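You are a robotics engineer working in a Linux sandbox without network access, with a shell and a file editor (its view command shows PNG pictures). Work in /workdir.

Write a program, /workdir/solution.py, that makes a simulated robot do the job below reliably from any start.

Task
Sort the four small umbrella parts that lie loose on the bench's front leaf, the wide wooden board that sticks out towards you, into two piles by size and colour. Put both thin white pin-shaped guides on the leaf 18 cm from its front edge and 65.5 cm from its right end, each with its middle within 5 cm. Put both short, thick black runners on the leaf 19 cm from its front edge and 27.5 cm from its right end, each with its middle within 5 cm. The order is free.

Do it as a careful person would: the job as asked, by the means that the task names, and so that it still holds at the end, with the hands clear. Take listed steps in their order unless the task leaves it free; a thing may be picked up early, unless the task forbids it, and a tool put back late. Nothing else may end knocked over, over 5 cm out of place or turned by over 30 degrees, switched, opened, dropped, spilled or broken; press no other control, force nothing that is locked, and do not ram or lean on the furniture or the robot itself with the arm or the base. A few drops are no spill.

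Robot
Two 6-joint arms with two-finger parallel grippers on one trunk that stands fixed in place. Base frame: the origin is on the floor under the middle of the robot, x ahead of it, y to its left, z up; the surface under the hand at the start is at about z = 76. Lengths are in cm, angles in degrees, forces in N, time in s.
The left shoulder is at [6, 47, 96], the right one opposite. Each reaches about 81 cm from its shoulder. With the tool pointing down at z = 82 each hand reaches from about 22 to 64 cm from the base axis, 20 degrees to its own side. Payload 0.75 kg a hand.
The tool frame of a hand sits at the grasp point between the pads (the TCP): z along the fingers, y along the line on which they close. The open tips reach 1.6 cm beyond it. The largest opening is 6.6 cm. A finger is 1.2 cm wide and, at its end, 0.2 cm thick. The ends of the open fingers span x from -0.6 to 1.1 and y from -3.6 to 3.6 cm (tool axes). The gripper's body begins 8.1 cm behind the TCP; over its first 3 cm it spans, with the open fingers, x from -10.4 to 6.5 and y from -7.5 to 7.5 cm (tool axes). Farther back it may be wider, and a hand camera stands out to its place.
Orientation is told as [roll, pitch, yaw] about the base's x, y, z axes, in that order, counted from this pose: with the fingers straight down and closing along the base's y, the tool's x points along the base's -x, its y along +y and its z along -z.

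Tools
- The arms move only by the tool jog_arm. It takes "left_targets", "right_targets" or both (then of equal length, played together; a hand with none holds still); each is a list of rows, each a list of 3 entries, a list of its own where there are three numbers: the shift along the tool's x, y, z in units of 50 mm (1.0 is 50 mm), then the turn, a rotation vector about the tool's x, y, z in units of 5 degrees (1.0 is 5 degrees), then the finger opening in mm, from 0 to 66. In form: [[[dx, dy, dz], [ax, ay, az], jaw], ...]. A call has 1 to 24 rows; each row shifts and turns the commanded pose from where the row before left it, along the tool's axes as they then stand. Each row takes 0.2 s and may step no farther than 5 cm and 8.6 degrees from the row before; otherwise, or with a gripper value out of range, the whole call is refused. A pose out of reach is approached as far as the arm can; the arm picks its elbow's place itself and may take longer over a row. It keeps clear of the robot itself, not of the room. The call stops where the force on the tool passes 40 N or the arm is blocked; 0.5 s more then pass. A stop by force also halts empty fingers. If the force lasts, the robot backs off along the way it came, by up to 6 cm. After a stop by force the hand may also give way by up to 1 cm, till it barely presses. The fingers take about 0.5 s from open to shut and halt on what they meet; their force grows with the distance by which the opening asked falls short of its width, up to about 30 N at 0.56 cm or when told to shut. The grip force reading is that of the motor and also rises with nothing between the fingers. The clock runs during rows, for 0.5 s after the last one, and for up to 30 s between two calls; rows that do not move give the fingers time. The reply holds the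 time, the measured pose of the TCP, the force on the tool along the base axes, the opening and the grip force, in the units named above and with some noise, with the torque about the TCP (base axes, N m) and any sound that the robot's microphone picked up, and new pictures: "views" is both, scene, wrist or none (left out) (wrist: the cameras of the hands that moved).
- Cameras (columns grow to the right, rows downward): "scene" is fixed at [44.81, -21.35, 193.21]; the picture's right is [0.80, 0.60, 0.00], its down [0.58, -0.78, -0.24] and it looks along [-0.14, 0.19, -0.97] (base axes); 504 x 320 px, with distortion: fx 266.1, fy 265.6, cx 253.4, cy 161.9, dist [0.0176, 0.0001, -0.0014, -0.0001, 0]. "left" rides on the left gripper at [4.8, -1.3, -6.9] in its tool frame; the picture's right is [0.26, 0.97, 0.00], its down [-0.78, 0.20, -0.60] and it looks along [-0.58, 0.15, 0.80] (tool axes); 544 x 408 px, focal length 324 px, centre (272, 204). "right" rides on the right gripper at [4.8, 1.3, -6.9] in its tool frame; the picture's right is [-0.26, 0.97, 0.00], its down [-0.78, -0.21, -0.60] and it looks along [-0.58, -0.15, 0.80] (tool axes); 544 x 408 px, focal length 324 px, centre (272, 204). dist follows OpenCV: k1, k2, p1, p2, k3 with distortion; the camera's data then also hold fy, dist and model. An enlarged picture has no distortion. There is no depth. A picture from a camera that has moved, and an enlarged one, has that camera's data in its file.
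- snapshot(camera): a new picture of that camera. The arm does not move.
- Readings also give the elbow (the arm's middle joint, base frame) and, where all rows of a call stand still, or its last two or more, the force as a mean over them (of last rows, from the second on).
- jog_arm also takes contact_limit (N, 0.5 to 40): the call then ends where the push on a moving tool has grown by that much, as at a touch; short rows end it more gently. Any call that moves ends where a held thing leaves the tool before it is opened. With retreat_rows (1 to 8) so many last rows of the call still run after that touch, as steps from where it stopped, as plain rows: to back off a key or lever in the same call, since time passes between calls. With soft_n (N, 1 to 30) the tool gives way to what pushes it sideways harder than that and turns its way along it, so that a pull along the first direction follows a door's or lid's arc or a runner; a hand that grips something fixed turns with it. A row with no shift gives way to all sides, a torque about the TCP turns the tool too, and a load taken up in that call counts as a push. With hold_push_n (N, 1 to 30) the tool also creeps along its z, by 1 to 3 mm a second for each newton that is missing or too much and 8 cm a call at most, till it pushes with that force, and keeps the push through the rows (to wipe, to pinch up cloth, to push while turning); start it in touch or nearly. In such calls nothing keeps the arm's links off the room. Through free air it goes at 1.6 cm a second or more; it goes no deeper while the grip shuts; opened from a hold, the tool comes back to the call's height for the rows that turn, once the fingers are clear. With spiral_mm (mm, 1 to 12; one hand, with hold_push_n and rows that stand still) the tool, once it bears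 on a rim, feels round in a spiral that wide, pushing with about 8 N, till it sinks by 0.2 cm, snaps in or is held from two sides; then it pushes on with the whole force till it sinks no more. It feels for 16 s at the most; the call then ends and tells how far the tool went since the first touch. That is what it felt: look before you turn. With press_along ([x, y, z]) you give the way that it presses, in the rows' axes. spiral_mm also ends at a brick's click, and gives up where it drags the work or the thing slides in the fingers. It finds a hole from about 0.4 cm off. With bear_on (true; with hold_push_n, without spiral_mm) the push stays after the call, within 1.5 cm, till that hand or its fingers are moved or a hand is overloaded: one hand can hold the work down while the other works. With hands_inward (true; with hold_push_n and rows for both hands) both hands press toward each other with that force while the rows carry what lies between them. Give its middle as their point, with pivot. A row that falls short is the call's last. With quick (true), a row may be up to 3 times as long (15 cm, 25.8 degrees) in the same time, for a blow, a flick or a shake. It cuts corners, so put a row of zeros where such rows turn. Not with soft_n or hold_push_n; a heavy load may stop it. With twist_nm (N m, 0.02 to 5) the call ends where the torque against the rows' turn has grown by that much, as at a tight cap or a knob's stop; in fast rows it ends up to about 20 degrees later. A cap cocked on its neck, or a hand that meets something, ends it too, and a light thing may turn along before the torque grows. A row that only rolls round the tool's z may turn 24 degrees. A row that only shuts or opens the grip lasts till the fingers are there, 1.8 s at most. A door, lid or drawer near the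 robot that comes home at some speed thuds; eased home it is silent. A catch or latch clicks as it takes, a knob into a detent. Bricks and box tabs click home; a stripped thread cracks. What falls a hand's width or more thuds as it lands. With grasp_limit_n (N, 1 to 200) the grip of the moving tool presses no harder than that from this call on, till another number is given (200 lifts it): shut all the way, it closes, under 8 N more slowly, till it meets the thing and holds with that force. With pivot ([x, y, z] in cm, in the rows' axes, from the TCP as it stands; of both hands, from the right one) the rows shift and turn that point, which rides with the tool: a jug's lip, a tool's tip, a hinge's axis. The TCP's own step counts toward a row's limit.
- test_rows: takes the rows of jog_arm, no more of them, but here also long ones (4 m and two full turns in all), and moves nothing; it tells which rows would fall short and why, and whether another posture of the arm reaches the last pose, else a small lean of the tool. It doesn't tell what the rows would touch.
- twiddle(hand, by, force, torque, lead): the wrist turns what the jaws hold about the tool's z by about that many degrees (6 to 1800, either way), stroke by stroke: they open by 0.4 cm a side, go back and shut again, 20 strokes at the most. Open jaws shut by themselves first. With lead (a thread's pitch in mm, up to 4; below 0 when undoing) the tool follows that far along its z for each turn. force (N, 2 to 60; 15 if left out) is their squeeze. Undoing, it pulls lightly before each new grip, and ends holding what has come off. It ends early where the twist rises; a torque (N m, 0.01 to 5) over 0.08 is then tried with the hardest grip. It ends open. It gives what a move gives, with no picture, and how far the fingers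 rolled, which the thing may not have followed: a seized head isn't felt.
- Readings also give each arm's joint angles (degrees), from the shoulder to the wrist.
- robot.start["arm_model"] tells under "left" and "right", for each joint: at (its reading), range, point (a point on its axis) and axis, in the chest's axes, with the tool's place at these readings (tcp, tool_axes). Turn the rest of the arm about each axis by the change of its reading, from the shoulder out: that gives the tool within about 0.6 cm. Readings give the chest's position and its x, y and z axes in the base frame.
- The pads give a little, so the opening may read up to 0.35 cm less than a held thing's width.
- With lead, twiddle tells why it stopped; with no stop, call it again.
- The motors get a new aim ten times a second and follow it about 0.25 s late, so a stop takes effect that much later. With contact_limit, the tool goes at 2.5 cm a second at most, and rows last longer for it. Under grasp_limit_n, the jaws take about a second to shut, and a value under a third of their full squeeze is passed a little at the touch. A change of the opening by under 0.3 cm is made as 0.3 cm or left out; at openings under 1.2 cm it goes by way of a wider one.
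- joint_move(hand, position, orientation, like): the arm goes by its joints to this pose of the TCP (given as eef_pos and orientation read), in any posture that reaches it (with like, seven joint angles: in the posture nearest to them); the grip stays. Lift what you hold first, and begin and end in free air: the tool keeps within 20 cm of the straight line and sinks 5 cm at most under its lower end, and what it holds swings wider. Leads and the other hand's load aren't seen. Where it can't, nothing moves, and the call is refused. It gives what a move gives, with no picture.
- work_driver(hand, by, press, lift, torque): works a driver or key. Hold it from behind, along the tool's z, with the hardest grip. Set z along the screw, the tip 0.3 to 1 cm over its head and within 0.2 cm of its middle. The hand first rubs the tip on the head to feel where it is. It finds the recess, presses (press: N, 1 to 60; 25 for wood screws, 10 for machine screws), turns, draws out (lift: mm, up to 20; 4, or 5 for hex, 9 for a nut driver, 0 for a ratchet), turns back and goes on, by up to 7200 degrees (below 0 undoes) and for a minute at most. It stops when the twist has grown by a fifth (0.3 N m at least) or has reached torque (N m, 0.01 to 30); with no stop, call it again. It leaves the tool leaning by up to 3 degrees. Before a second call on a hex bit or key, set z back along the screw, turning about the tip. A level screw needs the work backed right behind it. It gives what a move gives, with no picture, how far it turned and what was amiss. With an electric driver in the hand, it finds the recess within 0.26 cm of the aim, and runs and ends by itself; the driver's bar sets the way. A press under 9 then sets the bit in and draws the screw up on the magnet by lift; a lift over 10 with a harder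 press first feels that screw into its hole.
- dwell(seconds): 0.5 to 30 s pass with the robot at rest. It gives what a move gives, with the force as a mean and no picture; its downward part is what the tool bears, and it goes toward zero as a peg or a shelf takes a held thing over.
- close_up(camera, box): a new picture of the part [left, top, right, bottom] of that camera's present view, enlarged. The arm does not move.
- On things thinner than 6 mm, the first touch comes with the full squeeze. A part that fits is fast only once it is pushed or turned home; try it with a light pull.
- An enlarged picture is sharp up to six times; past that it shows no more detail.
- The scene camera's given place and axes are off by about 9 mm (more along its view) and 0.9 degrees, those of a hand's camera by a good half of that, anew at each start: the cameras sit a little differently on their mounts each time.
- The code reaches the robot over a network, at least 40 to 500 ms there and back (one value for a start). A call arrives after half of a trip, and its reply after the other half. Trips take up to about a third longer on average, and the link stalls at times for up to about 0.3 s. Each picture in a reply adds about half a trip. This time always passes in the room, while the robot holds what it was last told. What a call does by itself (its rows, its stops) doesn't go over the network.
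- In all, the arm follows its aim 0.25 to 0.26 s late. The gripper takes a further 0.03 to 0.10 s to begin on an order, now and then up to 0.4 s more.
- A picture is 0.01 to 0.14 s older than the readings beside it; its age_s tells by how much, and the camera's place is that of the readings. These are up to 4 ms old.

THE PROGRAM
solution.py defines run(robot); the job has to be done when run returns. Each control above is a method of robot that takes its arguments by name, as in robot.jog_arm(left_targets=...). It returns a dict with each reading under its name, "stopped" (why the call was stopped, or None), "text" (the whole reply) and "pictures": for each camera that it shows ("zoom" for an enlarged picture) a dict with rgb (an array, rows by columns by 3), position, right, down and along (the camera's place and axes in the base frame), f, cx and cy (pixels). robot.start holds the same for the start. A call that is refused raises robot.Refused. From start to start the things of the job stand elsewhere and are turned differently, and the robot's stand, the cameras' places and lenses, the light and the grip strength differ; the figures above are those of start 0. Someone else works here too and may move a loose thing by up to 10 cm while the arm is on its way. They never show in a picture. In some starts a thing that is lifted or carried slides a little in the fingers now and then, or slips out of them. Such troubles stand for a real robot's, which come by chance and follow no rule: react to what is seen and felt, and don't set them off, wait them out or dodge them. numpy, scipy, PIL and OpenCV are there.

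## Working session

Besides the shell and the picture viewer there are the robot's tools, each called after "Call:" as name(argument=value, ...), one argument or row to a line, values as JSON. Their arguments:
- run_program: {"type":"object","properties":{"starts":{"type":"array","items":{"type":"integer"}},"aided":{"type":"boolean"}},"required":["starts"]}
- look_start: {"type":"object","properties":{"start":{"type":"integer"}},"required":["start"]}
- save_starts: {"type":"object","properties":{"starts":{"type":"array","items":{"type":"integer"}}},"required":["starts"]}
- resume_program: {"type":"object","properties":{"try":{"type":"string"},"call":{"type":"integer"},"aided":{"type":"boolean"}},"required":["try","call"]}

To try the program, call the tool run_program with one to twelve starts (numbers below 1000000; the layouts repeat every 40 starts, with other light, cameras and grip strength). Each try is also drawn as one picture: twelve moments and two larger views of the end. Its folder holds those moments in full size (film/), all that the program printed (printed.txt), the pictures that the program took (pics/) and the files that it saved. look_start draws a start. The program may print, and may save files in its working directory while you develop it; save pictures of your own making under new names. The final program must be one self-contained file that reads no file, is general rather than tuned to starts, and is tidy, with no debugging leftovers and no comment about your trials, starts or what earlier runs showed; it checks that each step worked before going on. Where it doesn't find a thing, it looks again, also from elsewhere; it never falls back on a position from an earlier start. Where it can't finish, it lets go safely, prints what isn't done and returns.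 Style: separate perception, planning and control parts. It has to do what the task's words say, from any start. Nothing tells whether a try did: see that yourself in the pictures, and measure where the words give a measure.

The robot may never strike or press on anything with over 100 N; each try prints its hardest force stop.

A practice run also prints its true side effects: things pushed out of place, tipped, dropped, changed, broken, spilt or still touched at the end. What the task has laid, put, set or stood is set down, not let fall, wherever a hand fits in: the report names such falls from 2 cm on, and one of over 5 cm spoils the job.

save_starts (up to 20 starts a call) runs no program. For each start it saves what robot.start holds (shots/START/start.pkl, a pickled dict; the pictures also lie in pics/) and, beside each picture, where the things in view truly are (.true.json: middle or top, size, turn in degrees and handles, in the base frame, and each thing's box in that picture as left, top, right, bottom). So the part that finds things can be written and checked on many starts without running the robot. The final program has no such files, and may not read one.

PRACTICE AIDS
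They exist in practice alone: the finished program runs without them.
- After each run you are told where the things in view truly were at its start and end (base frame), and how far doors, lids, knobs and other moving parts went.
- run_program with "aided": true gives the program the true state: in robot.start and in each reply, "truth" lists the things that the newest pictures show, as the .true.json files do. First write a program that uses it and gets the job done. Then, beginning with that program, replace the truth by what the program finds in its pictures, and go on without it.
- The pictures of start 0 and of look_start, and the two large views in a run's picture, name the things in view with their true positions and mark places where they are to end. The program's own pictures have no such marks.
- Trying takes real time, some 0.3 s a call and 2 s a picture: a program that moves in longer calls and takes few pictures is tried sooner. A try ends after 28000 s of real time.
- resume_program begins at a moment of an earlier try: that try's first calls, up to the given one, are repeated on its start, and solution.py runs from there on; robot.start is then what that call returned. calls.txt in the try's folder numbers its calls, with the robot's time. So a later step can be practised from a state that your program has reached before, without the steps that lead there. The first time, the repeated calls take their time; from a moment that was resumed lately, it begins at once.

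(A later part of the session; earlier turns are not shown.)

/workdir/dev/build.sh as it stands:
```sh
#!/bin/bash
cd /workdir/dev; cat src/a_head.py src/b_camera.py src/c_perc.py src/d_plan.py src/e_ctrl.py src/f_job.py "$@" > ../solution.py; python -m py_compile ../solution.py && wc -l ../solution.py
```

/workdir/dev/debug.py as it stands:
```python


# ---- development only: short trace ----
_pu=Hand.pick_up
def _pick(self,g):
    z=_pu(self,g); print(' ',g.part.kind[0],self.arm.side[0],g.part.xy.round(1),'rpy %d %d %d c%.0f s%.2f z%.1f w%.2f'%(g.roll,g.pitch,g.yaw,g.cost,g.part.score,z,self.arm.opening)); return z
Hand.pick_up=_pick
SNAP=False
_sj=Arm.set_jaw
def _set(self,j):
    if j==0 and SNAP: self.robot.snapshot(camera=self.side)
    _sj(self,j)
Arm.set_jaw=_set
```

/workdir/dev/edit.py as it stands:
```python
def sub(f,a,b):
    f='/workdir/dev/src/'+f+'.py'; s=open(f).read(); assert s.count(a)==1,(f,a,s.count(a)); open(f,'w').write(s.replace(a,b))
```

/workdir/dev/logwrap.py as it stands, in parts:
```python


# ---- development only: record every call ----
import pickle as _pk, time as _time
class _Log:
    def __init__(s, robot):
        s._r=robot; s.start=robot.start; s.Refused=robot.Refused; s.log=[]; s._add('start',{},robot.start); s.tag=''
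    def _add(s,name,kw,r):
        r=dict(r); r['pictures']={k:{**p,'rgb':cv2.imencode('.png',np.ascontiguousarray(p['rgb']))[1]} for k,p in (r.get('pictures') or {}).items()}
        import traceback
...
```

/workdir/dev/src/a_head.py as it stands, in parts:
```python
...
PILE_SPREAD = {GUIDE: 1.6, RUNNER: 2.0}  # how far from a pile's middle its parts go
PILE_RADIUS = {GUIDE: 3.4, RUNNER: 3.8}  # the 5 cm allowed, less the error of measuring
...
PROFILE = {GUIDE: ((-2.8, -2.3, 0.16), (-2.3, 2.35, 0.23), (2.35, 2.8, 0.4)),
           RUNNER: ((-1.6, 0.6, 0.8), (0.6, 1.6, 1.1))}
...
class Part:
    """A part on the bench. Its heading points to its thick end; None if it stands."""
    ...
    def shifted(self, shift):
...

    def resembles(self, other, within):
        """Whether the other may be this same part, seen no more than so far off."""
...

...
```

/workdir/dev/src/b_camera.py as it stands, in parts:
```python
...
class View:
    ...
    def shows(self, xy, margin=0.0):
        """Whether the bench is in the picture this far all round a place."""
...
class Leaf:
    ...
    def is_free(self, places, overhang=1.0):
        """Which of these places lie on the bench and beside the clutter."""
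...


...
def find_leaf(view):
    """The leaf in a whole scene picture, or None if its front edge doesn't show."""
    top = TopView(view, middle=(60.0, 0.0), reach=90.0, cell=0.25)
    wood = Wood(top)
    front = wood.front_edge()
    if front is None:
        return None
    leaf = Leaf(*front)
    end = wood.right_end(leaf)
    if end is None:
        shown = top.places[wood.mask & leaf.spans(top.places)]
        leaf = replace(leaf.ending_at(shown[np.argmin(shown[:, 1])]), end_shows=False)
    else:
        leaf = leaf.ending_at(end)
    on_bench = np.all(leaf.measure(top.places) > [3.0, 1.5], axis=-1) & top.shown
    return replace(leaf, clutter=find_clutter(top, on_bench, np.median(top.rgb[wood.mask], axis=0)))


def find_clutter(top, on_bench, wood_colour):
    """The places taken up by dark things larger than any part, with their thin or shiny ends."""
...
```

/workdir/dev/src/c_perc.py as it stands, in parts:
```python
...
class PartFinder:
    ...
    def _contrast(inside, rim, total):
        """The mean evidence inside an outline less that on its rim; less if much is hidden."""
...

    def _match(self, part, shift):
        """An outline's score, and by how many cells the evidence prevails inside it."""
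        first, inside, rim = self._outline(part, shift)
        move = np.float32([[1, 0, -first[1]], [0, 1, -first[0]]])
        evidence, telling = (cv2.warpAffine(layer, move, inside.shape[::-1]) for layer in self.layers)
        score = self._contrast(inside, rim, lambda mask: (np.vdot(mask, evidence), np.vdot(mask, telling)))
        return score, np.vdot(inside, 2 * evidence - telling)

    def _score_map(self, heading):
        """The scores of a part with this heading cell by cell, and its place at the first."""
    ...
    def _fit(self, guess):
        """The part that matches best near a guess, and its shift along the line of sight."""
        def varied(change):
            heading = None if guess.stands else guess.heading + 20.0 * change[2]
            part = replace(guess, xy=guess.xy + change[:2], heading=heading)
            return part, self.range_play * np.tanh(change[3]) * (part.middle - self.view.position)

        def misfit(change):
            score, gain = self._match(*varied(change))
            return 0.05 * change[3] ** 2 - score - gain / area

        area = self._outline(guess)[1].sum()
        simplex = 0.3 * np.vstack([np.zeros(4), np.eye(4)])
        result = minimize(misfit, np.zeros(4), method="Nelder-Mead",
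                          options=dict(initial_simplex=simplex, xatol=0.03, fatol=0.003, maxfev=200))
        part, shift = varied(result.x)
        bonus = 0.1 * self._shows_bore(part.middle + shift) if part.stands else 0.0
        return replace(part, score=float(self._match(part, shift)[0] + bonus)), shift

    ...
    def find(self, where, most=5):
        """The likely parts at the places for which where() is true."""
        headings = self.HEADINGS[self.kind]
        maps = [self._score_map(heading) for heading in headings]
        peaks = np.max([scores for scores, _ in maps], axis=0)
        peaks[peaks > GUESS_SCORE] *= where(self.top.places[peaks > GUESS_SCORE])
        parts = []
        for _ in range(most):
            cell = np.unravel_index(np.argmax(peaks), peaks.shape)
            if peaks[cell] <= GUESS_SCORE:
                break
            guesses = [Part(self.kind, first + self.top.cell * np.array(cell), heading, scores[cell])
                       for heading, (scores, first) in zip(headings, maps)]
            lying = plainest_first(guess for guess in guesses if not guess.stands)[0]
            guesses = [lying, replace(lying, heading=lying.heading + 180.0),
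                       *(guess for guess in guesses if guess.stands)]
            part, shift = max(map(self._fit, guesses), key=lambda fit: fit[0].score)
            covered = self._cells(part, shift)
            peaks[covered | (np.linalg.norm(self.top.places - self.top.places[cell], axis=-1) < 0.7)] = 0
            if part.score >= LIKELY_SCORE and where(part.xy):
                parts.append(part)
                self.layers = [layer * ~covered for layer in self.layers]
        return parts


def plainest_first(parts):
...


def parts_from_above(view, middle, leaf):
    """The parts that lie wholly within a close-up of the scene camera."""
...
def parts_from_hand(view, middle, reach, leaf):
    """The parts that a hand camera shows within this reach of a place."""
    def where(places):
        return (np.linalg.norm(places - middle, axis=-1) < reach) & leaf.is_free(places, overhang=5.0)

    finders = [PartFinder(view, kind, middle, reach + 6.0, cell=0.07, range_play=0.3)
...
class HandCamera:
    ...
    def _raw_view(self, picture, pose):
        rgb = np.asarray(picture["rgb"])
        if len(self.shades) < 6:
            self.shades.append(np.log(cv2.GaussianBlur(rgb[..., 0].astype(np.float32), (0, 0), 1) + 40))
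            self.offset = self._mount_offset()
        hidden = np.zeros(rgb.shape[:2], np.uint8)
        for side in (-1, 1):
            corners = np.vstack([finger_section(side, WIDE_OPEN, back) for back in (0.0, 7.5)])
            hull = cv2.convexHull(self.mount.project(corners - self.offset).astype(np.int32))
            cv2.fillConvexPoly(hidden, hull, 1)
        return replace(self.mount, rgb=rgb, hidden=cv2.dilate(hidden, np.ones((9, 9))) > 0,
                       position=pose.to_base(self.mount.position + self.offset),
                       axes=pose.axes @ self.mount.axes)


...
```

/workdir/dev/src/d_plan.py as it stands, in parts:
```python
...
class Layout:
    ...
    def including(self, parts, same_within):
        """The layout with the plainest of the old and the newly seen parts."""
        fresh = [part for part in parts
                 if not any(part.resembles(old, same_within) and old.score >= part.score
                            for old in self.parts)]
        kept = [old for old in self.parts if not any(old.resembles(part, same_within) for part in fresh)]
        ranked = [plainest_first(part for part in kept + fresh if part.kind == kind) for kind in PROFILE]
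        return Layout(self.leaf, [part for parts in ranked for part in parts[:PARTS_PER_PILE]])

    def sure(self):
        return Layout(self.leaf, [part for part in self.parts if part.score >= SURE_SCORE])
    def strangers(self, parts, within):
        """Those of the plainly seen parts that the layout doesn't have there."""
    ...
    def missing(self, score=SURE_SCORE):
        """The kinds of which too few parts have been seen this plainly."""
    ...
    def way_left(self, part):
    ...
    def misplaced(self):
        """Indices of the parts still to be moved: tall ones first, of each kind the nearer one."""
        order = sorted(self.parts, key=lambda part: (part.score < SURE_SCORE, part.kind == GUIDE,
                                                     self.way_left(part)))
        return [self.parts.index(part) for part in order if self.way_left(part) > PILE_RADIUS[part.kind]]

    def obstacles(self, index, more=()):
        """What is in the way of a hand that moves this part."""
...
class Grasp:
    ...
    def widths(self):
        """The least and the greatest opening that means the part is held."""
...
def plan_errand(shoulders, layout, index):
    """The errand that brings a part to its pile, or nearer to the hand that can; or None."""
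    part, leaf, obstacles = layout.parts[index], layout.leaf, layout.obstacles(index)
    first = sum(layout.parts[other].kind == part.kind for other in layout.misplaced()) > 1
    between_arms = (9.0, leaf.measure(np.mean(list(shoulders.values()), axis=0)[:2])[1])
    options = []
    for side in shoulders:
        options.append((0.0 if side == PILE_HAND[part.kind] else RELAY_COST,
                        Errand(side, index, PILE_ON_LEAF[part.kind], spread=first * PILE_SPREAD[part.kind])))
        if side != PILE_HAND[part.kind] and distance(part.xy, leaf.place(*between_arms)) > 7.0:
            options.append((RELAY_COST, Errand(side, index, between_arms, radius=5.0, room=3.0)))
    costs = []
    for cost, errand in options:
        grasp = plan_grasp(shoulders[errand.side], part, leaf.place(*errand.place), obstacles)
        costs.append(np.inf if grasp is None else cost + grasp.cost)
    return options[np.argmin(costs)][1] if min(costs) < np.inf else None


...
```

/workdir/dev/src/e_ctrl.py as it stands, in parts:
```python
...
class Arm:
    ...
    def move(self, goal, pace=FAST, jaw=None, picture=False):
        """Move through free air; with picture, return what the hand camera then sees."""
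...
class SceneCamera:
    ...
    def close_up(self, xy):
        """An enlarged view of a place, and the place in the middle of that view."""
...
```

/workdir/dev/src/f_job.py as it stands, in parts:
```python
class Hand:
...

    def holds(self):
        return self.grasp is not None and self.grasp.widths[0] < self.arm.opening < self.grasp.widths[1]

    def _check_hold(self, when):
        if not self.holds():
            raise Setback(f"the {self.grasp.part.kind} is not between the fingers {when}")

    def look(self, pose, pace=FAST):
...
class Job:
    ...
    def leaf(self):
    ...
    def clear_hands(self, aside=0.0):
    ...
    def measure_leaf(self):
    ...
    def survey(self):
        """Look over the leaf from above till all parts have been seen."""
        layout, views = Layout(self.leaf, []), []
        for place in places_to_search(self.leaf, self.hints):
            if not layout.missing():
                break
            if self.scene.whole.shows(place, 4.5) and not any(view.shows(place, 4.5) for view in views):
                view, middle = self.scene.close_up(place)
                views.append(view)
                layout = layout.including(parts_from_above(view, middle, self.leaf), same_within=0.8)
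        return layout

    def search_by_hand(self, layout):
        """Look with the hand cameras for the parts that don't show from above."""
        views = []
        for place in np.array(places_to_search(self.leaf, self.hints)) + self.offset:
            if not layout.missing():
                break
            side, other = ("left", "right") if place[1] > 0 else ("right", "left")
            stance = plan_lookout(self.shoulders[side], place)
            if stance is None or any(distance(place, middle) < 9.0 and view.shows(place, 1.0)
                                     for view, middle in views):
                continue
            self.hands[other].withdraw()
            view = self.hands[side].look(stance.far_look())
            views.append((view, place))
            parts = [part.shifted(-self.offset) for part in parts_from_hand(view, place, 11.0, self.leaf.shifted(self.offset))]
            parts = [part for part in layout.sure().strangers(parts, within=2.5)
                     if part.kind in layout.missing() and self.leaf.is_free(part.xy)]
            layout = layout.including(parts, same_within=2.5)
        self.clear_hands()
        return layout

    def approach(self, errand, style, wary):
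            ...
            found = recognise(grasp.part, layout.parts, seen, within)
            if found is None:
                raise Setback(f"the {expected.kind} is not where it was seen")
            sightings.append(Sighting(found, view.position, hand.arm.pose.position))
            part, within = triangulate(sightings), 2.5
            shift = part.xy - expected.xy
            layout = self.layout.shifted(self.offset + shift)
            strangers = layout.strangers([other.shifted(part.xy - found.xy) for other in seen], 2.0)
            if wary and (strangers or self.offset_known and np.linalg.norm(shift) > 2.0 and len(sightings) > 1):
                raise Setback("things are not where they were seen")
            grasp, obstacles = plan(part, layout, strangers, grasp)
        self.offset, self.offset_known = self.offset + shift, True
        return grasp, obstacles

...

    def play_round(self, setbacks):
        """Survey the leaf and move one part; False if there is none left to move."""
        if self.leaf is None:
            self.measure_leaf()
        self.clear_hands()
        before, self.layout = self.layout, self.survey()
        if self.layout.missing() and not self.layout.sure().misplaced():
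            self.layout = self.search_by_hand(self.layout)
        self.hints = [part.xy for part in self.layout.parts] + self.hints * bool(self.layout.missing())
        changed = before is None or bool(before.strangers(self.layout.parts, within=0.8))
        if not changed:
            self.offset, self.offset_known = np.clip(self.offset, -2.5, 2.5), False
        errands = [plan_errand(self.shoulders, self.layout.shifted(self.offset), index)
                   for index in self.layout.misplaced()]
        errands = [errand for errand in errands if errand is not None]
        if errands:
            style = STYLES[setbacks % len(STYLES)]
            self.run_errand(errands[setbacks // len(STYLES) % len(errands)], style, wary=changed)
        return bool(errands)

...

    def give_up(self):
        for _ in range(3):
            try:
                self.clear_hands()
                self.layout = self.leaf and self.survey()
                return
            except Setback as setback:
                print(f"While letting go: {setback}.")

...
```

```bash
cd /workdir/dev; python - <<'EOF'
from edit import sub
sub('b_camera','''    return replace(leaf, clutter=find_clutter(top, on_bench, np.median(top.rgb[wood.mask], axis=0)))''','''    wood_colour = np.median(top.rgb[wood.mask], axis=0)
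    return replace(leaf, clutter=find_clutter(top, on_bench, wood_colour))''')
sub('c_perc','''        evidence, telling = (cv2.warpAffine(layer, move, inside.shape[::-1]) for layer in self.layers)
        score = self._contrast(inside, rim, lambda mask: (np.vdot(mask, evidence), np.vdot(mask, telling)))
''','''        evidence, telling = (cv2.warpAffine(layer, move, inside.shape[::-1])
                             for layer in self.layers)
        score = self._contrast(inside, rim,
                               lambda mask: (np.vdot(mask, evidence), np.vdot(mask, telling)))
''')
sub('c_perc','''        simplex = 0.3 * np.vstack([np.zeros(4), np.eye(4)])
        result = minimize(misfit, np.zeros(4), method="Nelder-Mead",
                          options=dict(initial_simplex=simplex, xatol=0.03, fatol=0.003, maxfev=200))
''','''        options = dict(initial_simplex=0.3 * np.vstack([np.zeros(4), np.eye(4)]),
                       xatol=0.03, fatol=0.003, maxfev=200)
        result = minimize(misfit, np.zeros(4), method="Nelder-Mead", options=options)
''')
sub('c_perc','''            guesses = [Part(self.kind, first + self.top.cell * np.array(cell), heading, scores[cell])
''','''            from_first = self.top.cell * np.array(cell)
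            guesses = [Part(self.kind, first + from_first, heading, scores[cell])
''')
sub('c_perc','''            peaks[covered | (np.linalg.norm(self.top.places - self.top.places[cell], axis=-1) < 0.7)] = 0
''','''            near_peak = np.linalg.norm(self.top.places - self.top.places[cell], axis=-1) < 0.7
            peaks[covered | near_peak] = 0
''')
sub('c_perc','''        return (np.linalg.norm(places - middle, axis=-1) < reach) & leaf.is_free(places, overhang=5.0)
''','''        near = np.linalg.norm(places - middle, axis=-1) < reach
        return near & leaf.is_free(places, overhang=5.0)
''')
sub('c_perc','''            self.shades.append(np.log(cv2.GaussianBlur(rgb[..., 0].astype(np.float32), (0, 0), 1) + 40))
''','''            red = cv2.GaussianBlur(rgb[..., 0].astype(np.float32), (0, 0), 1)
            self.shades.append(np.log(red + 40))
''')
sub('d_plan','''        kept = [old for old in self.parts if not any(old.resembles(part, same_within) for part in fresh)]
        ranked = [plainest_first(part for part in kept + fresh if part.kind == kind) for kind in PROFILE]
''','''        kept = [old for old in self.parts
                if not any(old.resembles(part, same_within) for part in fresh)]
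        ranked = [plainest_first(part for part in kept + fresh if part.kind == kind)
                  for kind in PROFILE]
''')
sub('d_plan','''        return [self.parts.index(part) for part in order if self.way_left(part) > PILE_RADIUS[part.kind]]
''','''        return [self.parts.index(part) for part in order
                if self.way_left(part) > PILE_RADIUS[part.kind]]
''')
sub('d_plan','''    first = sum(layout.parts[other].kind == part.kind for other in layout.misplaced()) > 1
''','''    first = sum(layout.parts[other].kind == part.kind for other in layout.misplaced()) > 1
    spread = PILE_SPREAD[part.kind] if first else 0.0
''')
sub('d_plan','''spread=first * PILE_SPREAD[part.kind])))''','''spread=spread)))''')
sub('f_job','''    def holds(self):
        return self.grasp is not None and self.grasp.widths[0] < self.arm.opening < self.grasp.widths[1]

    def _check_hold(self, when):
        if not self.holds():
''','''    def _check_hold(self, when):
        least, greatest = self.grasp.widths
        if not least < self.arm.opening < greatest:
''')
sub('f_job','''            parts = [part.shifted(-self.offset) for part in parts_from_hand(view, place, 11.0, self.leaf.shifted(self.offset))]
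            parts = [part for part in layout.sure().strangers(parts, within=2.5)
                     if part.kind in layout.missing() and self.leaf.is_free(part.xy)]
            layout = layout.including(parts, same_within=2.5)
''','''            seen = parts_from_hand(view, place, 11.0, self.leaf.shifted(self.offset))
            wanted = [part.shifted(-self.offset) for part in seen if part.kind in layout.missing()]
            layout = layout.including(layout.sure().strangers(wanted, 2.5), same_within=2.5)
''')
sub('f_job','''            if wary and (strangers or self.offset_known and np.linalg.norm(shift) > 2.0 and len(sightings) > 1):
''','''            displaced = self.offset_known and len(sightings) > 1 and np.linalg.norm(shift) > 2.0
            if wary and (strangers or displaced):
''')
sub('f_job','''            if self.scene.whole.shows(place, 4.5) and not any(view.shows(place, 4.5) for view in views):
                view, middle = self.scene.close_up(place)
                views.append(view)
                layout = layout.including(parts_from_above(view, middle, self.leaf), same_within=0.8)
''','''            covered = any(view.shows(place, 4.5) for view in views)
            if not covered and self.scene.whole.shows(place, 4.5):
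                view, middle = self.scene.close_up(place)
                views.append(view)
                seen = parts_from_above(view, middle, self.leaf)
                layout = layout.including(seen, same_within=0.8)
''')
sub('f_job','''    def play_round(self, setbacks):
        """Survey the leaf and move one part; False if there is none left to move."""
        if self.leaf is None:
            self.measure_leaf()
        self.clear_hands()
        before, self.layout = self.layout, self.survey()
        if self.layout.missing() and not self.layout.sure().misplaced():
            self.layout = self.search_by_hand(self.layout)
        self.hints = [part.xy for part in self.layout.parts] + self.hints * bool(self.layout.missing())
        changed = before is None or bool(before.strangers(self.layout.parts, within=0.8))
        if not changed:
            self.offset, self.offset_known = np.clip(self.offset, -2.5, 2.5), False
''','''    def take_stock(self):
        """Find the parts anew, with the hands parked; returns whether any has moved."""
        if self.leaf is None:
            self.measure_leaf()
        self.clear_hands()
        before, self.layout = self.layout, self.survey()
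        if self.layout.missing() and not self.layout.sure().misplaced():
            self.layout = self.search_by_hand(self.layout)
        older_hints = self.hints if self.layout.missing() else []
        self.hints = [part.xy for part in self.layout.parts] + older_hints
        return before is None or bool(before.strangers(self.layout.parts, within=0.8))

    def play_round(self, setbacks):
        """Take stock and move one part; False if there is none left to move."""
        changed = self.take_stock()
        if not changed:
            # Nothing has moved, so a hand that missed its part was misled by the offset.
            self.offset, self.offset_known = np.clip(self.offset, -2.5, 2.5), False
''')
sub('f_job','''    def give_up(self):
        for _ in range(3):
            try:
                self.clear_hands()
                self.layout = self.leaf and self.survey()
                return
''','''    def give_up(self):
        """Put down what is held, park and see how things are left."""
        for _ in range(3):
            try:
                self.clear_hands()
                self.layout = None if self.leaf is None else self.survey()
                return
''')
EOF
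./build.sh debug.py logwrap.py; awk 'length>100{print FILENAME": "FNR}' src/*
```

```text
1488 ../solution.py
src/c_perc.py: 191
```

Call:
run_program(
  starts=[84,205,293,337,249,210,243,291,207,209],
)

```text
start 84: the program ran to its end; ended at 188 s after 81 calls; force stops 0; side effects: none; picture: runs/021_start84/film.png
truly, at the start (base frame, cm): white spring guide middle [48.5, 1.2, 76.4], turned 13.0 degrees; bench front leaf top [40.0, 13.0, 76.0], turned -90.0 degrees; black runner middle [36.8, -13.5, 77.6], turned 117.0 degrees; white spring guide middle [32.0, 0.8, 76.4], turned 93.0 degrees; black runner middle [32.8, -13.7, 77.6], turned 6.0 degrees; umbrella shaft middle [58.9, -11.5, 76.7], turned -80.0 degrees; umbrella shaft middle [61.1, -15.0, 77.8], turned -78.0 degrees; umbrella shaft middle [63.0, -16.2, 77.9], turned -80.0 degrees; umbrella shaft middle [61.4, -15.0, 76.7], turned -81.0 degrees; umbrella shaft middle [63.8, -18.7, 76.7], turned -80.0 degrees; umbrella shaft middle [64.7, -15.0, 78.7], turned -81.0 degrees; umbrella shaft middle [64.3, -15.8, 77.5], turned -80.0 degrees; umbrella shaft middle [66.4, -20.1, 77.9], turned -81.0 degrees; umbrella shaft middle [66.7, -15.2, 79.1], turned -80.0 degrees; umbrella shaft middle [65.4, -16.3, 76.7], turned -80.0 degrees; umbrella shaft middle [67.2, -16.6, 77.8], turned -81.0 degrees
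truly, at the end (base frame, cm): white spring guide middle [44.8, 17.6, 76.4], turned -32.0 degrees; bench front leaf top [40.0, 13.0, 76.0], turned -90.0 degrees; black runner middle [47.0, -23.6, 77.6], turned 117.0 degrees; white spring guide middle [43.3, 14.4, 76.4], turned 139.0 degrees; black runner middle [44.5, -21.4, 77.6], turned -55.0 degrees; spring coil middle [63.5, -56.7, 77.0], slid to -0.0 (shut 0.0, open -5.5); spring coil middle [63.9, -55.2, 77.5], slid to -0.0 (shut 0.0, open -5.5); spring coil middle [63.9, -66.8, 77.5], slid to -0.0 (shut 0.0, open -5.5); spring coil middle [63.5, -68.2, 77.0], slid to -0.0 (shut 0.0, open -5.5); spring coil middle [67.0, -54.9, 78.9], slid to 0.0 (shut 0.0, open -5.5)
truly, parts that move: spring coil slides from 0 (shut) to -55 (open) mm: 0 at the start, 0 to 0 on the way, 0 at the end
  r r [ 37. -14.] rpy 0 0 26 c0 s1.00 z-0.2 w1.99
  r r [ 33.  -14.2] rpy 0 0 30 c0 s1.01 z-0.3 w1.98
  g l [48.7  1.1] rpy -8 -20 15 c54 s0.88 z0.5 w0.47
  g l [31.9  0.3] rpy 0 0 -84 c3 s0.81 z0.2 w0.40
Done: a guide is 1.8 cm from its place.
Done: a guide is 1.8 cm from its place.
Done: a runner is 1.2 cm from its place.
Done: a runner is 2.2 cm from its place.

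start 205: the program ran to its end; ended at 191 s after 76 calls; force stops 0; side effects: none; picture: runs/021_start205/film.png
truly, at the start (base frame, cm): white spring guide middle [48.9, 6.5, 76.4], turned 116.0 degrees; bench front leaf top [45.0, 18.0, 76.0], turned -90.0 degrees; black runner middle [49.7, -0.9, 77.6], turned -172.0 degrees; white spring guide middle [41.0, 8.0, 76.4], turned -44.0 degrees; black runner middle [32.8, -3.6, 77.6], turned -131.0 degrees; umbrella shaft middle [66.1, -10.0, 77.8], turned -78.0 degrees; umbrella shaft middle [63.9, -6.5, 76.7], turned -80.0 degrees; umbrella shaft middle [66.4, -10.0, 76.7], turned -81.0 degrees; umbrella shaft middle [67.9, -11.2, 77.9], turned -80.0 degrees; umbrella shaft middle [68.8, -13.8, 76.7], turned -80.0 degrees; umbrella shaft middle [69.7, -10.0, 78.7], turned -81.0 degrees; umbrella shaft middle [69.3, -10.8, 77.5], turned -80.0 degrees; umbrella shaft middle [71.4, -15.1, 77.9], turned -81.0 degrees; umbrella shaft middle [70.4, -11.4, 76.7], turned -80.0 degrees; umbrella shaft middle [71.7, -10.2, 79.1], turned -80.0 degrees; umbrella shaft middle [72.2, -11.7, 77.8], turned -81.0 degrees
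truly, at the end (base frame, cm): bench front leaf top [45.0, 18.0, 76.0], turned -90.0 degrees; black runner middle [50.3, -19.3, 77.6], turned -172.0 degrees; white spring guide middle [48.3, 18.9, 76.4], turned -29.0 degrees; black runner middle [50.1, -15.4, 77.6], turned -101.0 degrees
  r r [49.8 -1.1] rpy 0 -24 36 c30 s0.99 z0.1 w1.96
  r r [32.8 -3.7] rpy 0 0 38 c1 s1.01 z-0.2 w1.98
  g l [48.7  5.9] rpy 0 -16 -62 c15 s0.79 z0.1 w0.37
  g l [40.9  7.5] rpy 0 0 -43 c1 s0.90 z-0.1 w0.37
Done: a guide is 2.4 cm from its place.
Done: a guide is 1.3 cm from its place.
Done: a runner is 2.1 cm from its place.
Done: a runner is 1.8 cm from its place.

start 293: the program ran to its end; ended at 190 s after 77 calls; force stops 0; side effects: none; picture: runs/021_start293/film.png
truly, at the start (base frame, cm): white spring guide middle [33.4, 5.3, 76.4], turned -45.0 degrees; bench front leaf top [35.0, 18.0, 76.0], turned -90.0 degrees; black runner middle [37.3, -6.1, 77.6], turned -39.0 degrees; umbrella shaft middle [56.1, -10.0, 77.8], turned -78.0 degrees; umbrella shaft middle [53.9, -6.5, 76.7], turned -80.0 degrees; umbrella shaft middle [56.4, -10.0, 76.7], turned -81.0 degrees; umbrella shaft middle [57.9, -11.2, 77.9], turned -80.0 degrees; umbrella shaft middle [59.7, -10.0, 78.7], turned -81.0 degrees; umbrella shaft middle [58.8, -13.7, 76.7], turned -80.0 degrees; umbrella shaft middle [59.3, -10.8, 77.5], turned -80.0 degrees; umbrella shaft middle [61.4, -15.1, 77.9], turned -81.0 degrees; umbrella shaft middle [61.7, -10.2, 79.1], turned -80.0 degrees; umbrella shaft middle [60.4, -11.4, 76.7], turned -80.0 degrees; umbrella shaft middle [62.2, -11.7, 77.8], turned -81.0 degrees; umbrella shaft middle [63.4, -12.7, 78.5], turned -82.0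 degrees; umbrella shaft middle [62.5, -15.2, 76.7], turned -80.0 degrees
truly, at the end (base frame, cm): bench front leaf top [35.0, 18.0, 76.0], turned -90.0 degrees; black runner middle [40.7, -15.3, 77.6], turned 173.0 degrees; white spring guide middle [37.8, 19.3, 76.4], turned 150.0 degrees; black runner middle [40.4, -18.9, 77.6], turned -39.0 degrees; spring coil middle [58.5, -51.7, 77.0], slid to -0.0 (shut 0.0, open -5.5); spring coil middle [58.9, -61.8, 77.5], slid to -0.0 (shut 0.0, open -5.5); spring coil middle [58.9, -50.2, 77.5], slid to -0.0 (shut 0.0, open -5.5); spring coil middle [58.4, -63.2, 77.0], slid to -0.0 (shut 0.0, open -5.5); spring coil middle [62.0, -61.5, 78.8], slid to 0.0 (shut 0.0, open -5.5); spring coil middle [62.0, -49.9, 78.9], slid to 0.0 (shut 0.0, open -5.5); spring coil middle [63.2, -50.2, 78.9], slid to 0.0 (shut 0.0, open -5.5); spring coil middle [58.5, -73.5, 77.5], slid to -0.0 (shut 0.0, open -5.5); spring coil middle [63.6, -61.7, 79.1], slid to 0.0 (shut 0.0, open -5.5); spring coil middle [58.0, -74.9, 77.0], slid to -0.0 (shut 0.0, open -5.5); spring coil middle [65.1, -51.7, 78.8], slid to 0.0 (shut 0.0, open -5.5); spring coil middle [61.7, -73.2, 78.8], slid to 0.0 (shut 0.0, open -5.5)
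truly, parts that move: spring coil slides from 0 (shut) to -55 (open) mm: -0 at the start, -0 to -0 on the way, 0 at the end
  r r [37.4 -6.3] rpy 0 0 32 c0 s0.98 z-0.2 w1.99
  r r [44.1 -3.8] rpy 0 -12 28 c9 s1.01 z0.2 w1.96
  g l [33.3  5.1] rpy 0 0 -50 c1 s0.93 z-0.1 w0.38
  g l [27.4  5.1] rpy 0 0 -112 c5 s0.87 z-0.0 w0.38
Done: a guide is 1.7 cm from its place.
Done: a guide is 2.1 cm from its place.
Done: a runner is 1.8 cm from its place.
Done: a runner is 1.9 cm from its place.

start 337: the program ran to its end; ended at 193 s after 81 calls; force stops 0; side effects: none; picture: runs/021_start337/film.png
truly, at the start (base frame, cm): white spring guide middle [47.9, 1.2, 76.4], turned -132.0 degrees; bench front leaf top [40.0, 13.0, 76.0], turned -90.0 degrees; black runner middle [46.6, -11.4, 77.6], turned -170.0 degrees; white spring guide middle [29.4, 0.1, 76.4], turned -139.0 degrees; black runner middle [42.4, -10.3, 77.6], turned -167.0 degrees; umbrella shaft middle [61.1, -15.0, 77.8], turned -78.0 degrees; umbrella shaft middle [63.0, -16.2, 77.9], turned -80.0 degrees; umbrella shaft middle [63.8, -18.7, 76.7], turned -80.0 degrees; umbrella shaft middle [61.4, -15.0, 76.7], turned -81.0 degrees; umbrella shaft middle [66.4, -20.1, 77.9], turned -81.0 degrees; umbrella shaft middle [64.7, -15.0, 78.7], turned -81.0 degrees; umbrella shaft middle [58.9, -11.5, 76.7], turned -80.0 degrees; umbrella shaft middle [64.3, -15.8, 77.5], turned -80.0 degrees; umbrella shaft middle [66.7, -15.2, 79.1], turned -80.0 degrees; umbrella shaft middle [65.4, -16.3, 76.7], turned -80.0 degrees; umbrella shaft middle [67.5, -20.2, 76.7], turned -80.0 degrees
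truly, at the end (base frame, cm): white spring guide middle [43.3, 17.3, 76.4], turned -148.0 degrees; bench front leaf top [40.0, 13.0, 76.0], turned -90.0 degrees; black runner middle [44.5, -24.1, 77.6], turned -169.0 degrees; white spring guide middle [45.7, 14.5, 76.4], turned -124.0 degrees; black runner middle [45.9, -20.8, 77.6], turned -152.0 degrees; spring coil middle [63.5, -56.7, 77.0], slid to -0.0 (shut 0.0, open -5.5); spring coil middle [63.9, -55.2, 77.5], slid to -0.0 (shut 0.0, open -5.5); spring coil middle [63.9, -66.8, 77.5], slid to -0.0 (shut 0.0, open -5.5); spring coil middle [63.5, -68.2, 77.0], slid to -0.0 (shut 0.0, open -5.5); spring coil middle [67.0, -54.9, 78.9], slid to 0.0 (shut 0.0, open -5.5)
truly, parts that move: spring coil slides from 0 (shut) to -55 (open) mm: -0 at the start, -0 to -0 on the way, 0 at the end
  r r [ 46.5 -11.4] rpy 0 -4 21 c3 s1.00 z0.1 w1.99
  r r [ 42.3 -10.3] rpy 0 0 25 c0 s0.98 z-0.1 w1.99
  g l [47.9  1.5] rpy -12 0 46 c55 s0.91 z-0.1 w0.38
  g l [29.9  0.7] rpy 0 0 -140 c6 s0.77 z-0.1 w0.38
Done: a guide is 2.0 cm from its place.
Done: a guide is 1.7 cm from its place.
Done: a runner is 1.9 cm from its place.
Done: a runner is 1.7 cm from its place.

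start 249: the program ran to its end; ended at 202 s after 77 calls; force stops 0; side effects: none; picture: runs/021_start249/film.png
truly, at the start (base frame, cm): white spring guide middle [36.7, 4.0, 76.4], turned -89.0 degrees; bench front leaf top [40.0, 13.0, 76.0], turned -90.0 degrees; black runner middle [41.8, -10.9, 77.6], turned -98.0 degrees; white spring guide middle [28.4, 2.9, 76.4], turned 99.0 degrees; black runner middle [33.7, -8.6, 77.6], turned -91.0 degrees; umbrella shaft middle [58.9, -11.5, 76.7], turned -80.0 degrees; umbrella shaft middle [61.1, -15.0, 77.8], turned -78.0 degrees; umbrella shaft middle [61.4, -15.0, 76.7], turned -81.0 degrees; umbrella shaft middle [63.0, -16.2, 77.9], turned -80.0 degrees; umbrella shaft middle [64.7, -15.0, 78.7], turned -81.0 degrees; umbrella shaft middle [64.3, -15.8, 77.5], turned -80.0 degrees; umbrella shaft middle [63.8, -18.7, 76.7], turned -80.0 degrees; umbrella shaft middle [66.7, -15.2, 79.1], turned -80.0 degrees; umbrella shaft middle [65.4, -16.3, 76.7], turned -80.0 degrees; umbrella shaft middle [66.4, -20.1, 77.9], turned -81.0 degrees; umbrella shaft middle [67.2, -16.6, 77.8], turned -81.0 degrees
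truly, at the end (base frame, cm): white spring guide middle [45.7, 16.0, 76.4], turned -60.0 degrees; bench front leaf top [40.0, 13.0, 76.0], turned -90.0 degrees; black runner middle [45.4, -24.6, 77.6], turned -103.0 degrees; white spring guide middle [42.9, 14.2, 76.4], turned 114.0 degrees; black runner middle [45.0, -21.3, 77.6], turned -49.0 degrees; spring coil middle [63.5, -56.7, 77.0], slid to -0.0 (shut 0.0, open -5.5); spring coil middle [63.9, -55.2, 77.5], slid to -0.0 (shut 0.0, open -5.5); spring coil middle [63.9, -66.8, 77.5], slid to -0.0 (shut 0.0, open -5.5); spring coil middle [63.5, -68.2, 77.0], slid to -0.0 (shut 0.0, open -5.5); spring coil middle [67.0, -54.9, 78.9], slid to 0.0 (shut 0.0, open -5.5)
truly, parts that move: spring coil slides from 0 (shut) to -55 (open) mm: -0 at the start, -0 to -0 on the way, 0 at the end
  r r [ 41.8 -11. ] rpy 0 0 25 c0 s0.97 z-0.3 w1.98
  r r [33.7 -8.8] rpy 0 0 34 c1 s0.99 z-0.2 w1.98
  g l [36.7  4.1] rpy 0 0 -87 c3 s0.92 z0.1 w0.36
  g l [28.5  3. ] rpy 0 0 -78 c2 s0.91 z0.1 w0.36
Done: a guide is 1.8 cm from its place.
Done: a guide is 1.5 cm from its place.
Done: a runner is 1.3 cm from its place.
Done: a runner is 2.0 cm from its place.

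start 210: the program ran to its end; ended at 187 s after 74 calls; force stops 0; side effects: none; picture: runs/021_start210/film.png
truly, at the start (base frame, cm): white spring guide middle [47.0, 8.2, 76.4], turned -97.0 degrees; bench front leaf top [45.0, 18.0, 76.0], turned -90.0 degrees; black runner middle [54.8, -0.8, 77.6], turned -143.0 degrees; white spring guide middle [38.0, 7.8, 76.4], turned 138.0 degrees; black runner middle [35.7, 2.0, 77.6], turned -173.0 degrees; umbrella shaft middle [63.9, -6.5, 76.7], turned -80.0 degrees; umbrella shaft middle [66.1, -10.0, 77.8], turned -78.0 degrees; umbrella shaft middle [66.4, -10.0, 76.7], turned -81.0 degrees; umbrella shaft middle [68.0, -11.2, 77.9], turned -80.0 degrees; umbrella shaft middle [69.7, -10.0, 78.7], turned -81.0 degrees; umbrella shaft middle [68.8, -13.7, 76.7], turned -80.0 degrees; umbrella shaft middle [69.3, -10.8, 77.5], turned -80.0 degrees; umbrella shaft middle [71.7, -10.2, 79.1], turned -80.0 degrees; umbrella shaft middle [71.4, -15.1, 77.9], turned -81.0 degrees; umbrella shaft middle [70.4, -11.3, 76.7], turned -80.0 degrees
truly, at the end (base frame, cm): white spring guide middle [50.1, 22.5, 76.4], turned -38.0 degrees; bench front leaf top [45.0, 18.0, 76.0], turned -90.0 degrees; black runner middle [50.2, -18.8, 77.6], turned -143.0 degrees; white spring guide middle [48.8, 18.8, 76.4], turned 138.0 degrees; black runner middle [51.0, -15.3, 77.6], turned -156.0 degrees
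  r r [54.1 -0.6] rpy 0 -36 43 c47 s1.00 z-0.0 w1.98
  r r [35.6  2. ] rpy 0 -12 38 c9 s0.99 z0.2 w1.98
  g l [46.9  7.9] rpy 0 -8 -94 c13 s0.90 z0.2 w0.36
  g l [38.1  7.6] rpy 0 0 -38 c1 s0.89 z0.2 w0.36
Done: a guide is 1.3 cm from its place.
Done: a guide is 2.6 cm from its place.
Done: a runner is 1.7 cm from its place.
Done: a runner is 1.9 cm from its place.

start 243: the program ran to its end; ended at 184 s after 75 calls; force stops 0; side effects: none; picture: runs/021_start243/film.png
truly, at the start (base frame, cm): white spring guide middle [40.4, 5.6, 76.4], turned 64.0 degrees; bench front leaf top [35.0, 18.0, 76.0], turned -90.0 degrees; black runner middle [36.9, -1.1, 77.6], turned 78.0 degrees; white spring guide middle [32.8, 6.1, 76.4], turned 134.0 degrees; black runner middle [26.5, -2.3, 77.6], turned -88.0 degrees; umbrella shaft middle [53.9, -6.5, 76.7], turned -80.0 degrees; umbrella shaft middle [56.1, -10.0, 77.8], turned -78.0 degrees; umbrella shaft middle [56.4, -10.0, 76.7], turned -81.0 degrees; umbrella shaft middle [59.7, -10.0, 78.7], turned -81.0 degrees; umbrella shaft middle [57.9, -11.2, 77.9], turned -80.0 degrees; umbrella shaft middle [59.3, -10.8, 77.5], turned -80.0 degrees; umbrella shaft middle [61.7, -10.2, 79.1], turned -80.0 degrees; umbrella shaft middle [66.0, -4.8, 77.7], turned -82.0 degrees; umbrella shaft middle [65.1, -7.9, 78.9], turned -81.0 degrees; umbrella shaft middle [60.4, -11.4, 76.7], turned -80.0 degrees; umbrella shaft middle [65.0, -7.5, 77.7], turned -81.0 degrees
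truly, at the end (base frame, cm): white spring guide middle [40.0, 22.0, 76.4], turned 124.0 degrees; bench front leaf top [35.0, 18.0, 76.0], turned -90.0 degrees; black runner middle [40.8, -19.0, 77.6], turned 79.0 degrees; white spring guide middle [37.7, 20.2, 76.4], turned 119.0 degrees; black runner middle [39.8, -15.7, 77.6], turned -28.0 degrees; spring coil middle [58.5, -51.7, 77.0], slid to -0.0 (shut 0.0, open -5.5); spring coil middle [58.9, -61.8, 77.5], slid to -0.0 (shut 0.0, open -5.5); spring coil middle [58.4, -63.2, 77.0], slid to -0.0 (shut 0.0, open -5.5); spring coil middle [58.9, -50.2, 77.5], slid to -0.0 (shut 0.0, open -5.5); spring coil middle [62.0, -61.5, 78.8], slid to 0.0 (shut 0.0, open -5.5); spring coil middle [62.0, -49.9, 78.9], slid to 0.0 (shut 0.0, open -5.5); spring coil middle [58.5, -73.5, 77.5], slid to -0.0 (shut 0.0, open -5.5); spring coil middle [63.2, -50.2, 78.9], slid to 0.0 (shut 0.0, open -5.5); spring coil middle [63.6, -61.7, 79.1], slid to 0.0 (shut 0.0, open -5.5); spring coil middle [58.0, -74.9, 77.0], slid to -0.0 (shut 0.0, open -5.5); spring coil middle [65.1, -51.7, 78.8], slid to 0.0 (shut 0.0, open -5.5)
truly, parts that move: spring coil slides from 0 (shut) to -55 (open) mm: -0 at the start, -0 to -0 on the way, 0 at the end
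  r r [37.4 -1.6] rpy 0 -4 35 c4 s1.01 z-0.2 w1.97
  r r [27.1 -2.8] rpy 0 0 34 c0 s1.00 z-0.1 w1.97
  g l [40.3  6.3] rpy 0 0 -112 c6 s0.85 z0.4 w0.36
  g l [33.   6.9] rpy 0 0 -42 c1 s0.87 z0.4 w0.36
Done: a guide is 1.2 cm from its place.
Done: a guide is 1.7 cm from its place.
Done: a runner is 2.1 cm from its place.
Done: a runner is 1.4 cm from its place.

start 291: the program ran to its end; ended at 191 s after 75 calls; force stops 0; side effects: none; picture: runs/021_start291/film.png
truly, at the start (base frame, cm): white spring guide middle [39.1, 7.1, 76.4], turned -128.0 degrees; bench front leaf top [35.0, 18.0, 76.0], turned -90.0 degrees; black runner middle [42.6, -2.1, 77.6], turned -89.0 degrees; white spring guide middle [26.9, 8.1, 76.4], turned -94.0 degrees; black runner middle [38.9, -5.9, 77.6], turned -53.0 degrees; umbrella shaft middle [56.1, -10.0, 77.8], turned -78.0 degrees; umbrella shaft middle [53.9, -6.5, 76.7], turned -80.0 degrees; umbrella shaft middle [57.9, -11.2, 77.9], turned -80.0 degrees; umbrella shaft middle [56.4, -10.0, 76.7], turned -81.0 degrees; umbrella shaft middle [59.7, -10.0, 78.7], turned -81.0 degrees; umbrella shaft middle [59.3, -10.8, 77.5], turned -80.0 degrees; umbrella shaft middle [58.8, -13.7, 76.7], turned -80.0 degrees; umbrella shaft middle [61.7, -10.2, 79.1], turned -80.0 degrees; umbrella shaft middle [61.4, -15.1, 77.9], turned -81.0 degrees; umbrella shaft middle [60.4, -11.4, 76.7], turned -80.0 degrees; umbrella shaft middle [62.2, -11.7, 77.8], turned -81.0 degrees
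truly, at the end (base frame, cm): white spring guide middle [40.1, 21.9, 76.4], turned -54.0 degrees; bench front leaf top [35.0, 18.0, 76.0], turned -90.0 degrees; black runner middle [40.1, -15.5, 77.6], turned -46.0 degrees; white spring guide middle [37.5, 20.4, 76.4], turned -50.0 degrees; black runner middle [40.0, -18.9, 77.6], turned -51.0 degrees; spring coil middle [58.5, -51.7, 77.0], slid to -0.0 (shut 0.0, open -5.5); spring coil middle [58.9, -61.8, 77.5], slid to -0.0 (shut 0.0, open -5.5); spring coil middle [58.9, -50.2, 77.5], slid to -0.0 (shut 0.0, open -5.5); spring coil middle [58.4, -63.2, 77.0], slid to -0.0 (shut 0.0, open -5.5); spring coil middle [62.0, -61.5, 78.8], slid to 0.0 (shut 0.0, open -5.5); spring coil middle [62.0, -49.9, 78.9], slid to 0.0 (shut 0.0, open -5.5); spring coil middle [63.2, -50.2, 78.9], slid to 0.0 (shut 0.0, open -5.5); spring coil middle [58.5, -73.5, 77.5], slid to -0.0 (shut 0.0, open -5.5); spring coil middle [63.6, -61.7, 79.1], slid to 0.0 (shut 0.0, open -5.5); spring coil middle [58.0, -74.9, 77.0], slid to -0.0 (shut 0.0, open -5.5); spring coil middle [65.1, -51.7, 78.8], slid to 0.0 (shut 0.0, open -5.5)
truly, parts that move: spring coil slides from 0 (shut) to -55 (open) mm: -0 at the start, -0 to -0 on the way, 0 at the end
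  r r [38.9 -6.3] rpy 0 0 30 c0 s1.00 z-0.3 w1.97
  r r [42.5 -2.5] rpy 0 -12 30 c9 s1.00 z0.0 w1.97
  g l [39.3  7.3] rpy 0 0 -129 c6 s0.89 z0.0 w0.38
  g l [27.2  8.3] rpy 0 0 -95 c4 s0.91 z0.1 w0.38
Done: a guide is 2.0 cm from its place.
Done: a guide is 1.1 cm from its place.
Done: a runner is 1.7 cm from its place.
Done: a runner is 1.7 cm from its place.

start 207: the program ran to its end; ended at 191 s after 78 calls; force stops 0; side effects: none; picture: runs/021_start207/film.png
truly, at the start (base frame, cm): white spring guide middle [46.8, 2.8, 76.4], turned 62.0 degrees; bench front leaf top [40.0, 13.0, 76.0], turned -90.0 degrees; black runner middle [49.2, -4.9, 77.6], turned -5.0 degrees; white spring guide middle [42.3, 5.1, 76.4], turned 67.0 degrees; black runner middle [41.6, -7.7, 77.6], turned 71.0 degrees; umbrella shaft middle [58.9, -11.5, 76.7], turned -80.0 degrees; umbrella shaft middle [61.1, -15.0, 77.8], turned -78.0 degrees; umbrella shaft middle [61.4, -15.0, 76.7], turned -81.0 degrees; umbrella shaft middle [62.9, -16.2, 77.9], turned -80.0 degrees; umbrella shaft middle [64.7, -15.0, 78.7], turned -81.0 degrees; umbrella shaft middle [64.3, -15.8, 77.5], turned -80.0 degrees; umbrella shaft middle [63.8, -18.7, 76.7], turned -80.0 degrees; umbrella shaft middle [66.7, -15.2, 79.1], turned -80.0 degrees; umbrella shaft middle [65.4, -16.4, 76.7], turned -80.0 degrees; umbrella shaft middle [66.4, -20.1, 77.9], turned -81.0 degrees; umbrella shaft middle [67.2, -16.7, 77.8], turned -81.0 degrees
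truly, at the end (base frame, cm): white spring guide middle [42.9, 14.3, 76.4], turned 154.0 degrees; bench front leaf top [40.0, 13.0, 76.0], turned -90.0 degrees; black runner middle [45.8, -20.5, 77.6], turned 40.0 degrees; white spring guide middle [45.4, 17.2, 76.4], turned 144.0 degrees; black runner middle [45.8, -23.8, 77.6], turned 72.0 degrees; spring coil middle [63.5, -56.7, 77.0], slid to -0.0 (shut 0.0, open -5.5); spring coil middle [63.9, -55.2, 77.5], slid to -0.0 (shut 0.0, open -5.5); spring coil middle [63.9, -66.8, 77.5], slid to -0.0 (shut 0.0, open -5.5); spring coil middle [63.4, -68.2, 77.0], slid to -0.0 (shut 0.0, open -5.5); spring coil middle [67.0, -54.9, 78.9], slid to 0.0 (shut 0.0, open -5.5)
truly, parts that move: spring coil slides from 0 (shut) to -55 (open) mm: -0 at the start, -0 to -0 on the way, 0 at the end
  r r [41.7 -7.9] rpy 0 0 27 c0 s1.01 z-0.5 w1.96
  r r [49.2 -5.1] rpy 0 -16 34 c17 s1.00 z0.1 w1.99
  g l [42.2  5. ] rpy 0 -4 -110 c11 s0.88 z0.2 w0.36
  g l [46.7  2.6] rpy 8 -12 -114 c38 s0.86 z0.4 w0.36
Done: a guide is 2.1 cm from its place.
Done: a guide is 1.7 cm from its place.
Done: a runner is 1.6 cm from its place.
Done: a runner is 1.9 cm from its place.

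start 209: the program ran to its end; ended at 186 s after 74 calls; force stops 0; side effects: none; picture: runs/021_start209/film.png
truly, at the start (base frame, cm): white spring guide middle [36.7, 4.0, 76.4], turned -89.0 degrees; bench front leaf top [40.0, 13.0, 76.0], turned -90.0 degrees; black runner middle [41.8, -10.9, 77.6], turned -98.0 degrees; black runner middle [33.7, -8.6, 77.6], turned -91.0 degrees; umbrella shaft middle [61.1, -15.0, 77.8], turned -78.0 degrees; umbrella shaft middle [58.9, -11.5, 76.7], turned -80.0 degrees; umbrella shaft middle [61.4, -15.0, 76.7], turned -81.0 degrees; umbrella shaft middle [62.9, -16.2, 77.9], turned -80.0 degrees; umbrella shaft middle [64.7, -15.0, 78.7], turned -81.0 degrees; umbrella shaft middle [63.8, -18.7, 76.7], turned -80.0 degrees; umbrella shaft middle [64.3, -15.8, 77.5], turned -80.0 degrees; umbrella shaft middle [66.4, -20.1, 77.9], turned -81.0 degrees; umbrella shaft middle [66.7, -15.2, 79.1], turned -80.0 degrees; umbrella shaft middle [65.4, -16.4, 76.7], turned -80.0 degrees; umbrella shaft middle [67.2, -16.7, 77.8], turned -81.0 degrees; umbrella shaft middle [68.4, -17.7, 78.5], turned -82.0 degrees
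truly, at the end (base frame, cm): white spring guide middle [45.6, 16.2, 76.4], turned -60.0 degrees; bench front leaf top [40.0, 13.0, 76.0], turned -90.0 degrees; black runner middle [45.4, -24.1, 77.6], turned -101.0 degrees; white spring guide middle [42.8, 14.9, 76.4], turned 114.0 degrees; black runner middle [45.3, -20.5, 77.6], turned -51.0 degrees; spring coil middle [63.5, -56.7, 77.0], slid to -0.0 (shut 0.0, open -5.5); spring coil middle [63.9, -55.2, 77.5], slid to -0.0 (shut 0.0, open -5.5); spring coil middle [63.9, -66.8, 77.5], slid to -0.0 (shut 0.0, open -5.5); spring coil middle [63.4, -68.2, 77.0], slid to -0.0 (shut 0.0, open -5.5); spring coil middle [67.0, -54.9, 78.9], slid to 0.0 (shut 0.0, open -5.5)
truly, parts that move: spring coil slides from 0 (shut) to -55 (open) mm: -0 at the start, -0 to -0 on the way, 0 at the end
  r r [ 41.7 -11.1] rpy 0 0 25 c1 s0.96 z-0.2 w1.98
  r r [33.8 -8.7] rpy 0 0 34 c0 s0.98 z-0.2 w1.96
  g l [36.8  4.1] rpy 0 0 -87 c3 s0.86 z0.0 w0.36
  g l [28.6  2.9] rpy 0 0 -78 c2 s0.82 z0.0 w0.36
Done: a guide is 2.0 cm from its place.
Done: a guide is 1.3 cm from its place.
Done: a runner is 1.7 cm from its place.
Done: a runner is 2.0 cm from its place.
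```

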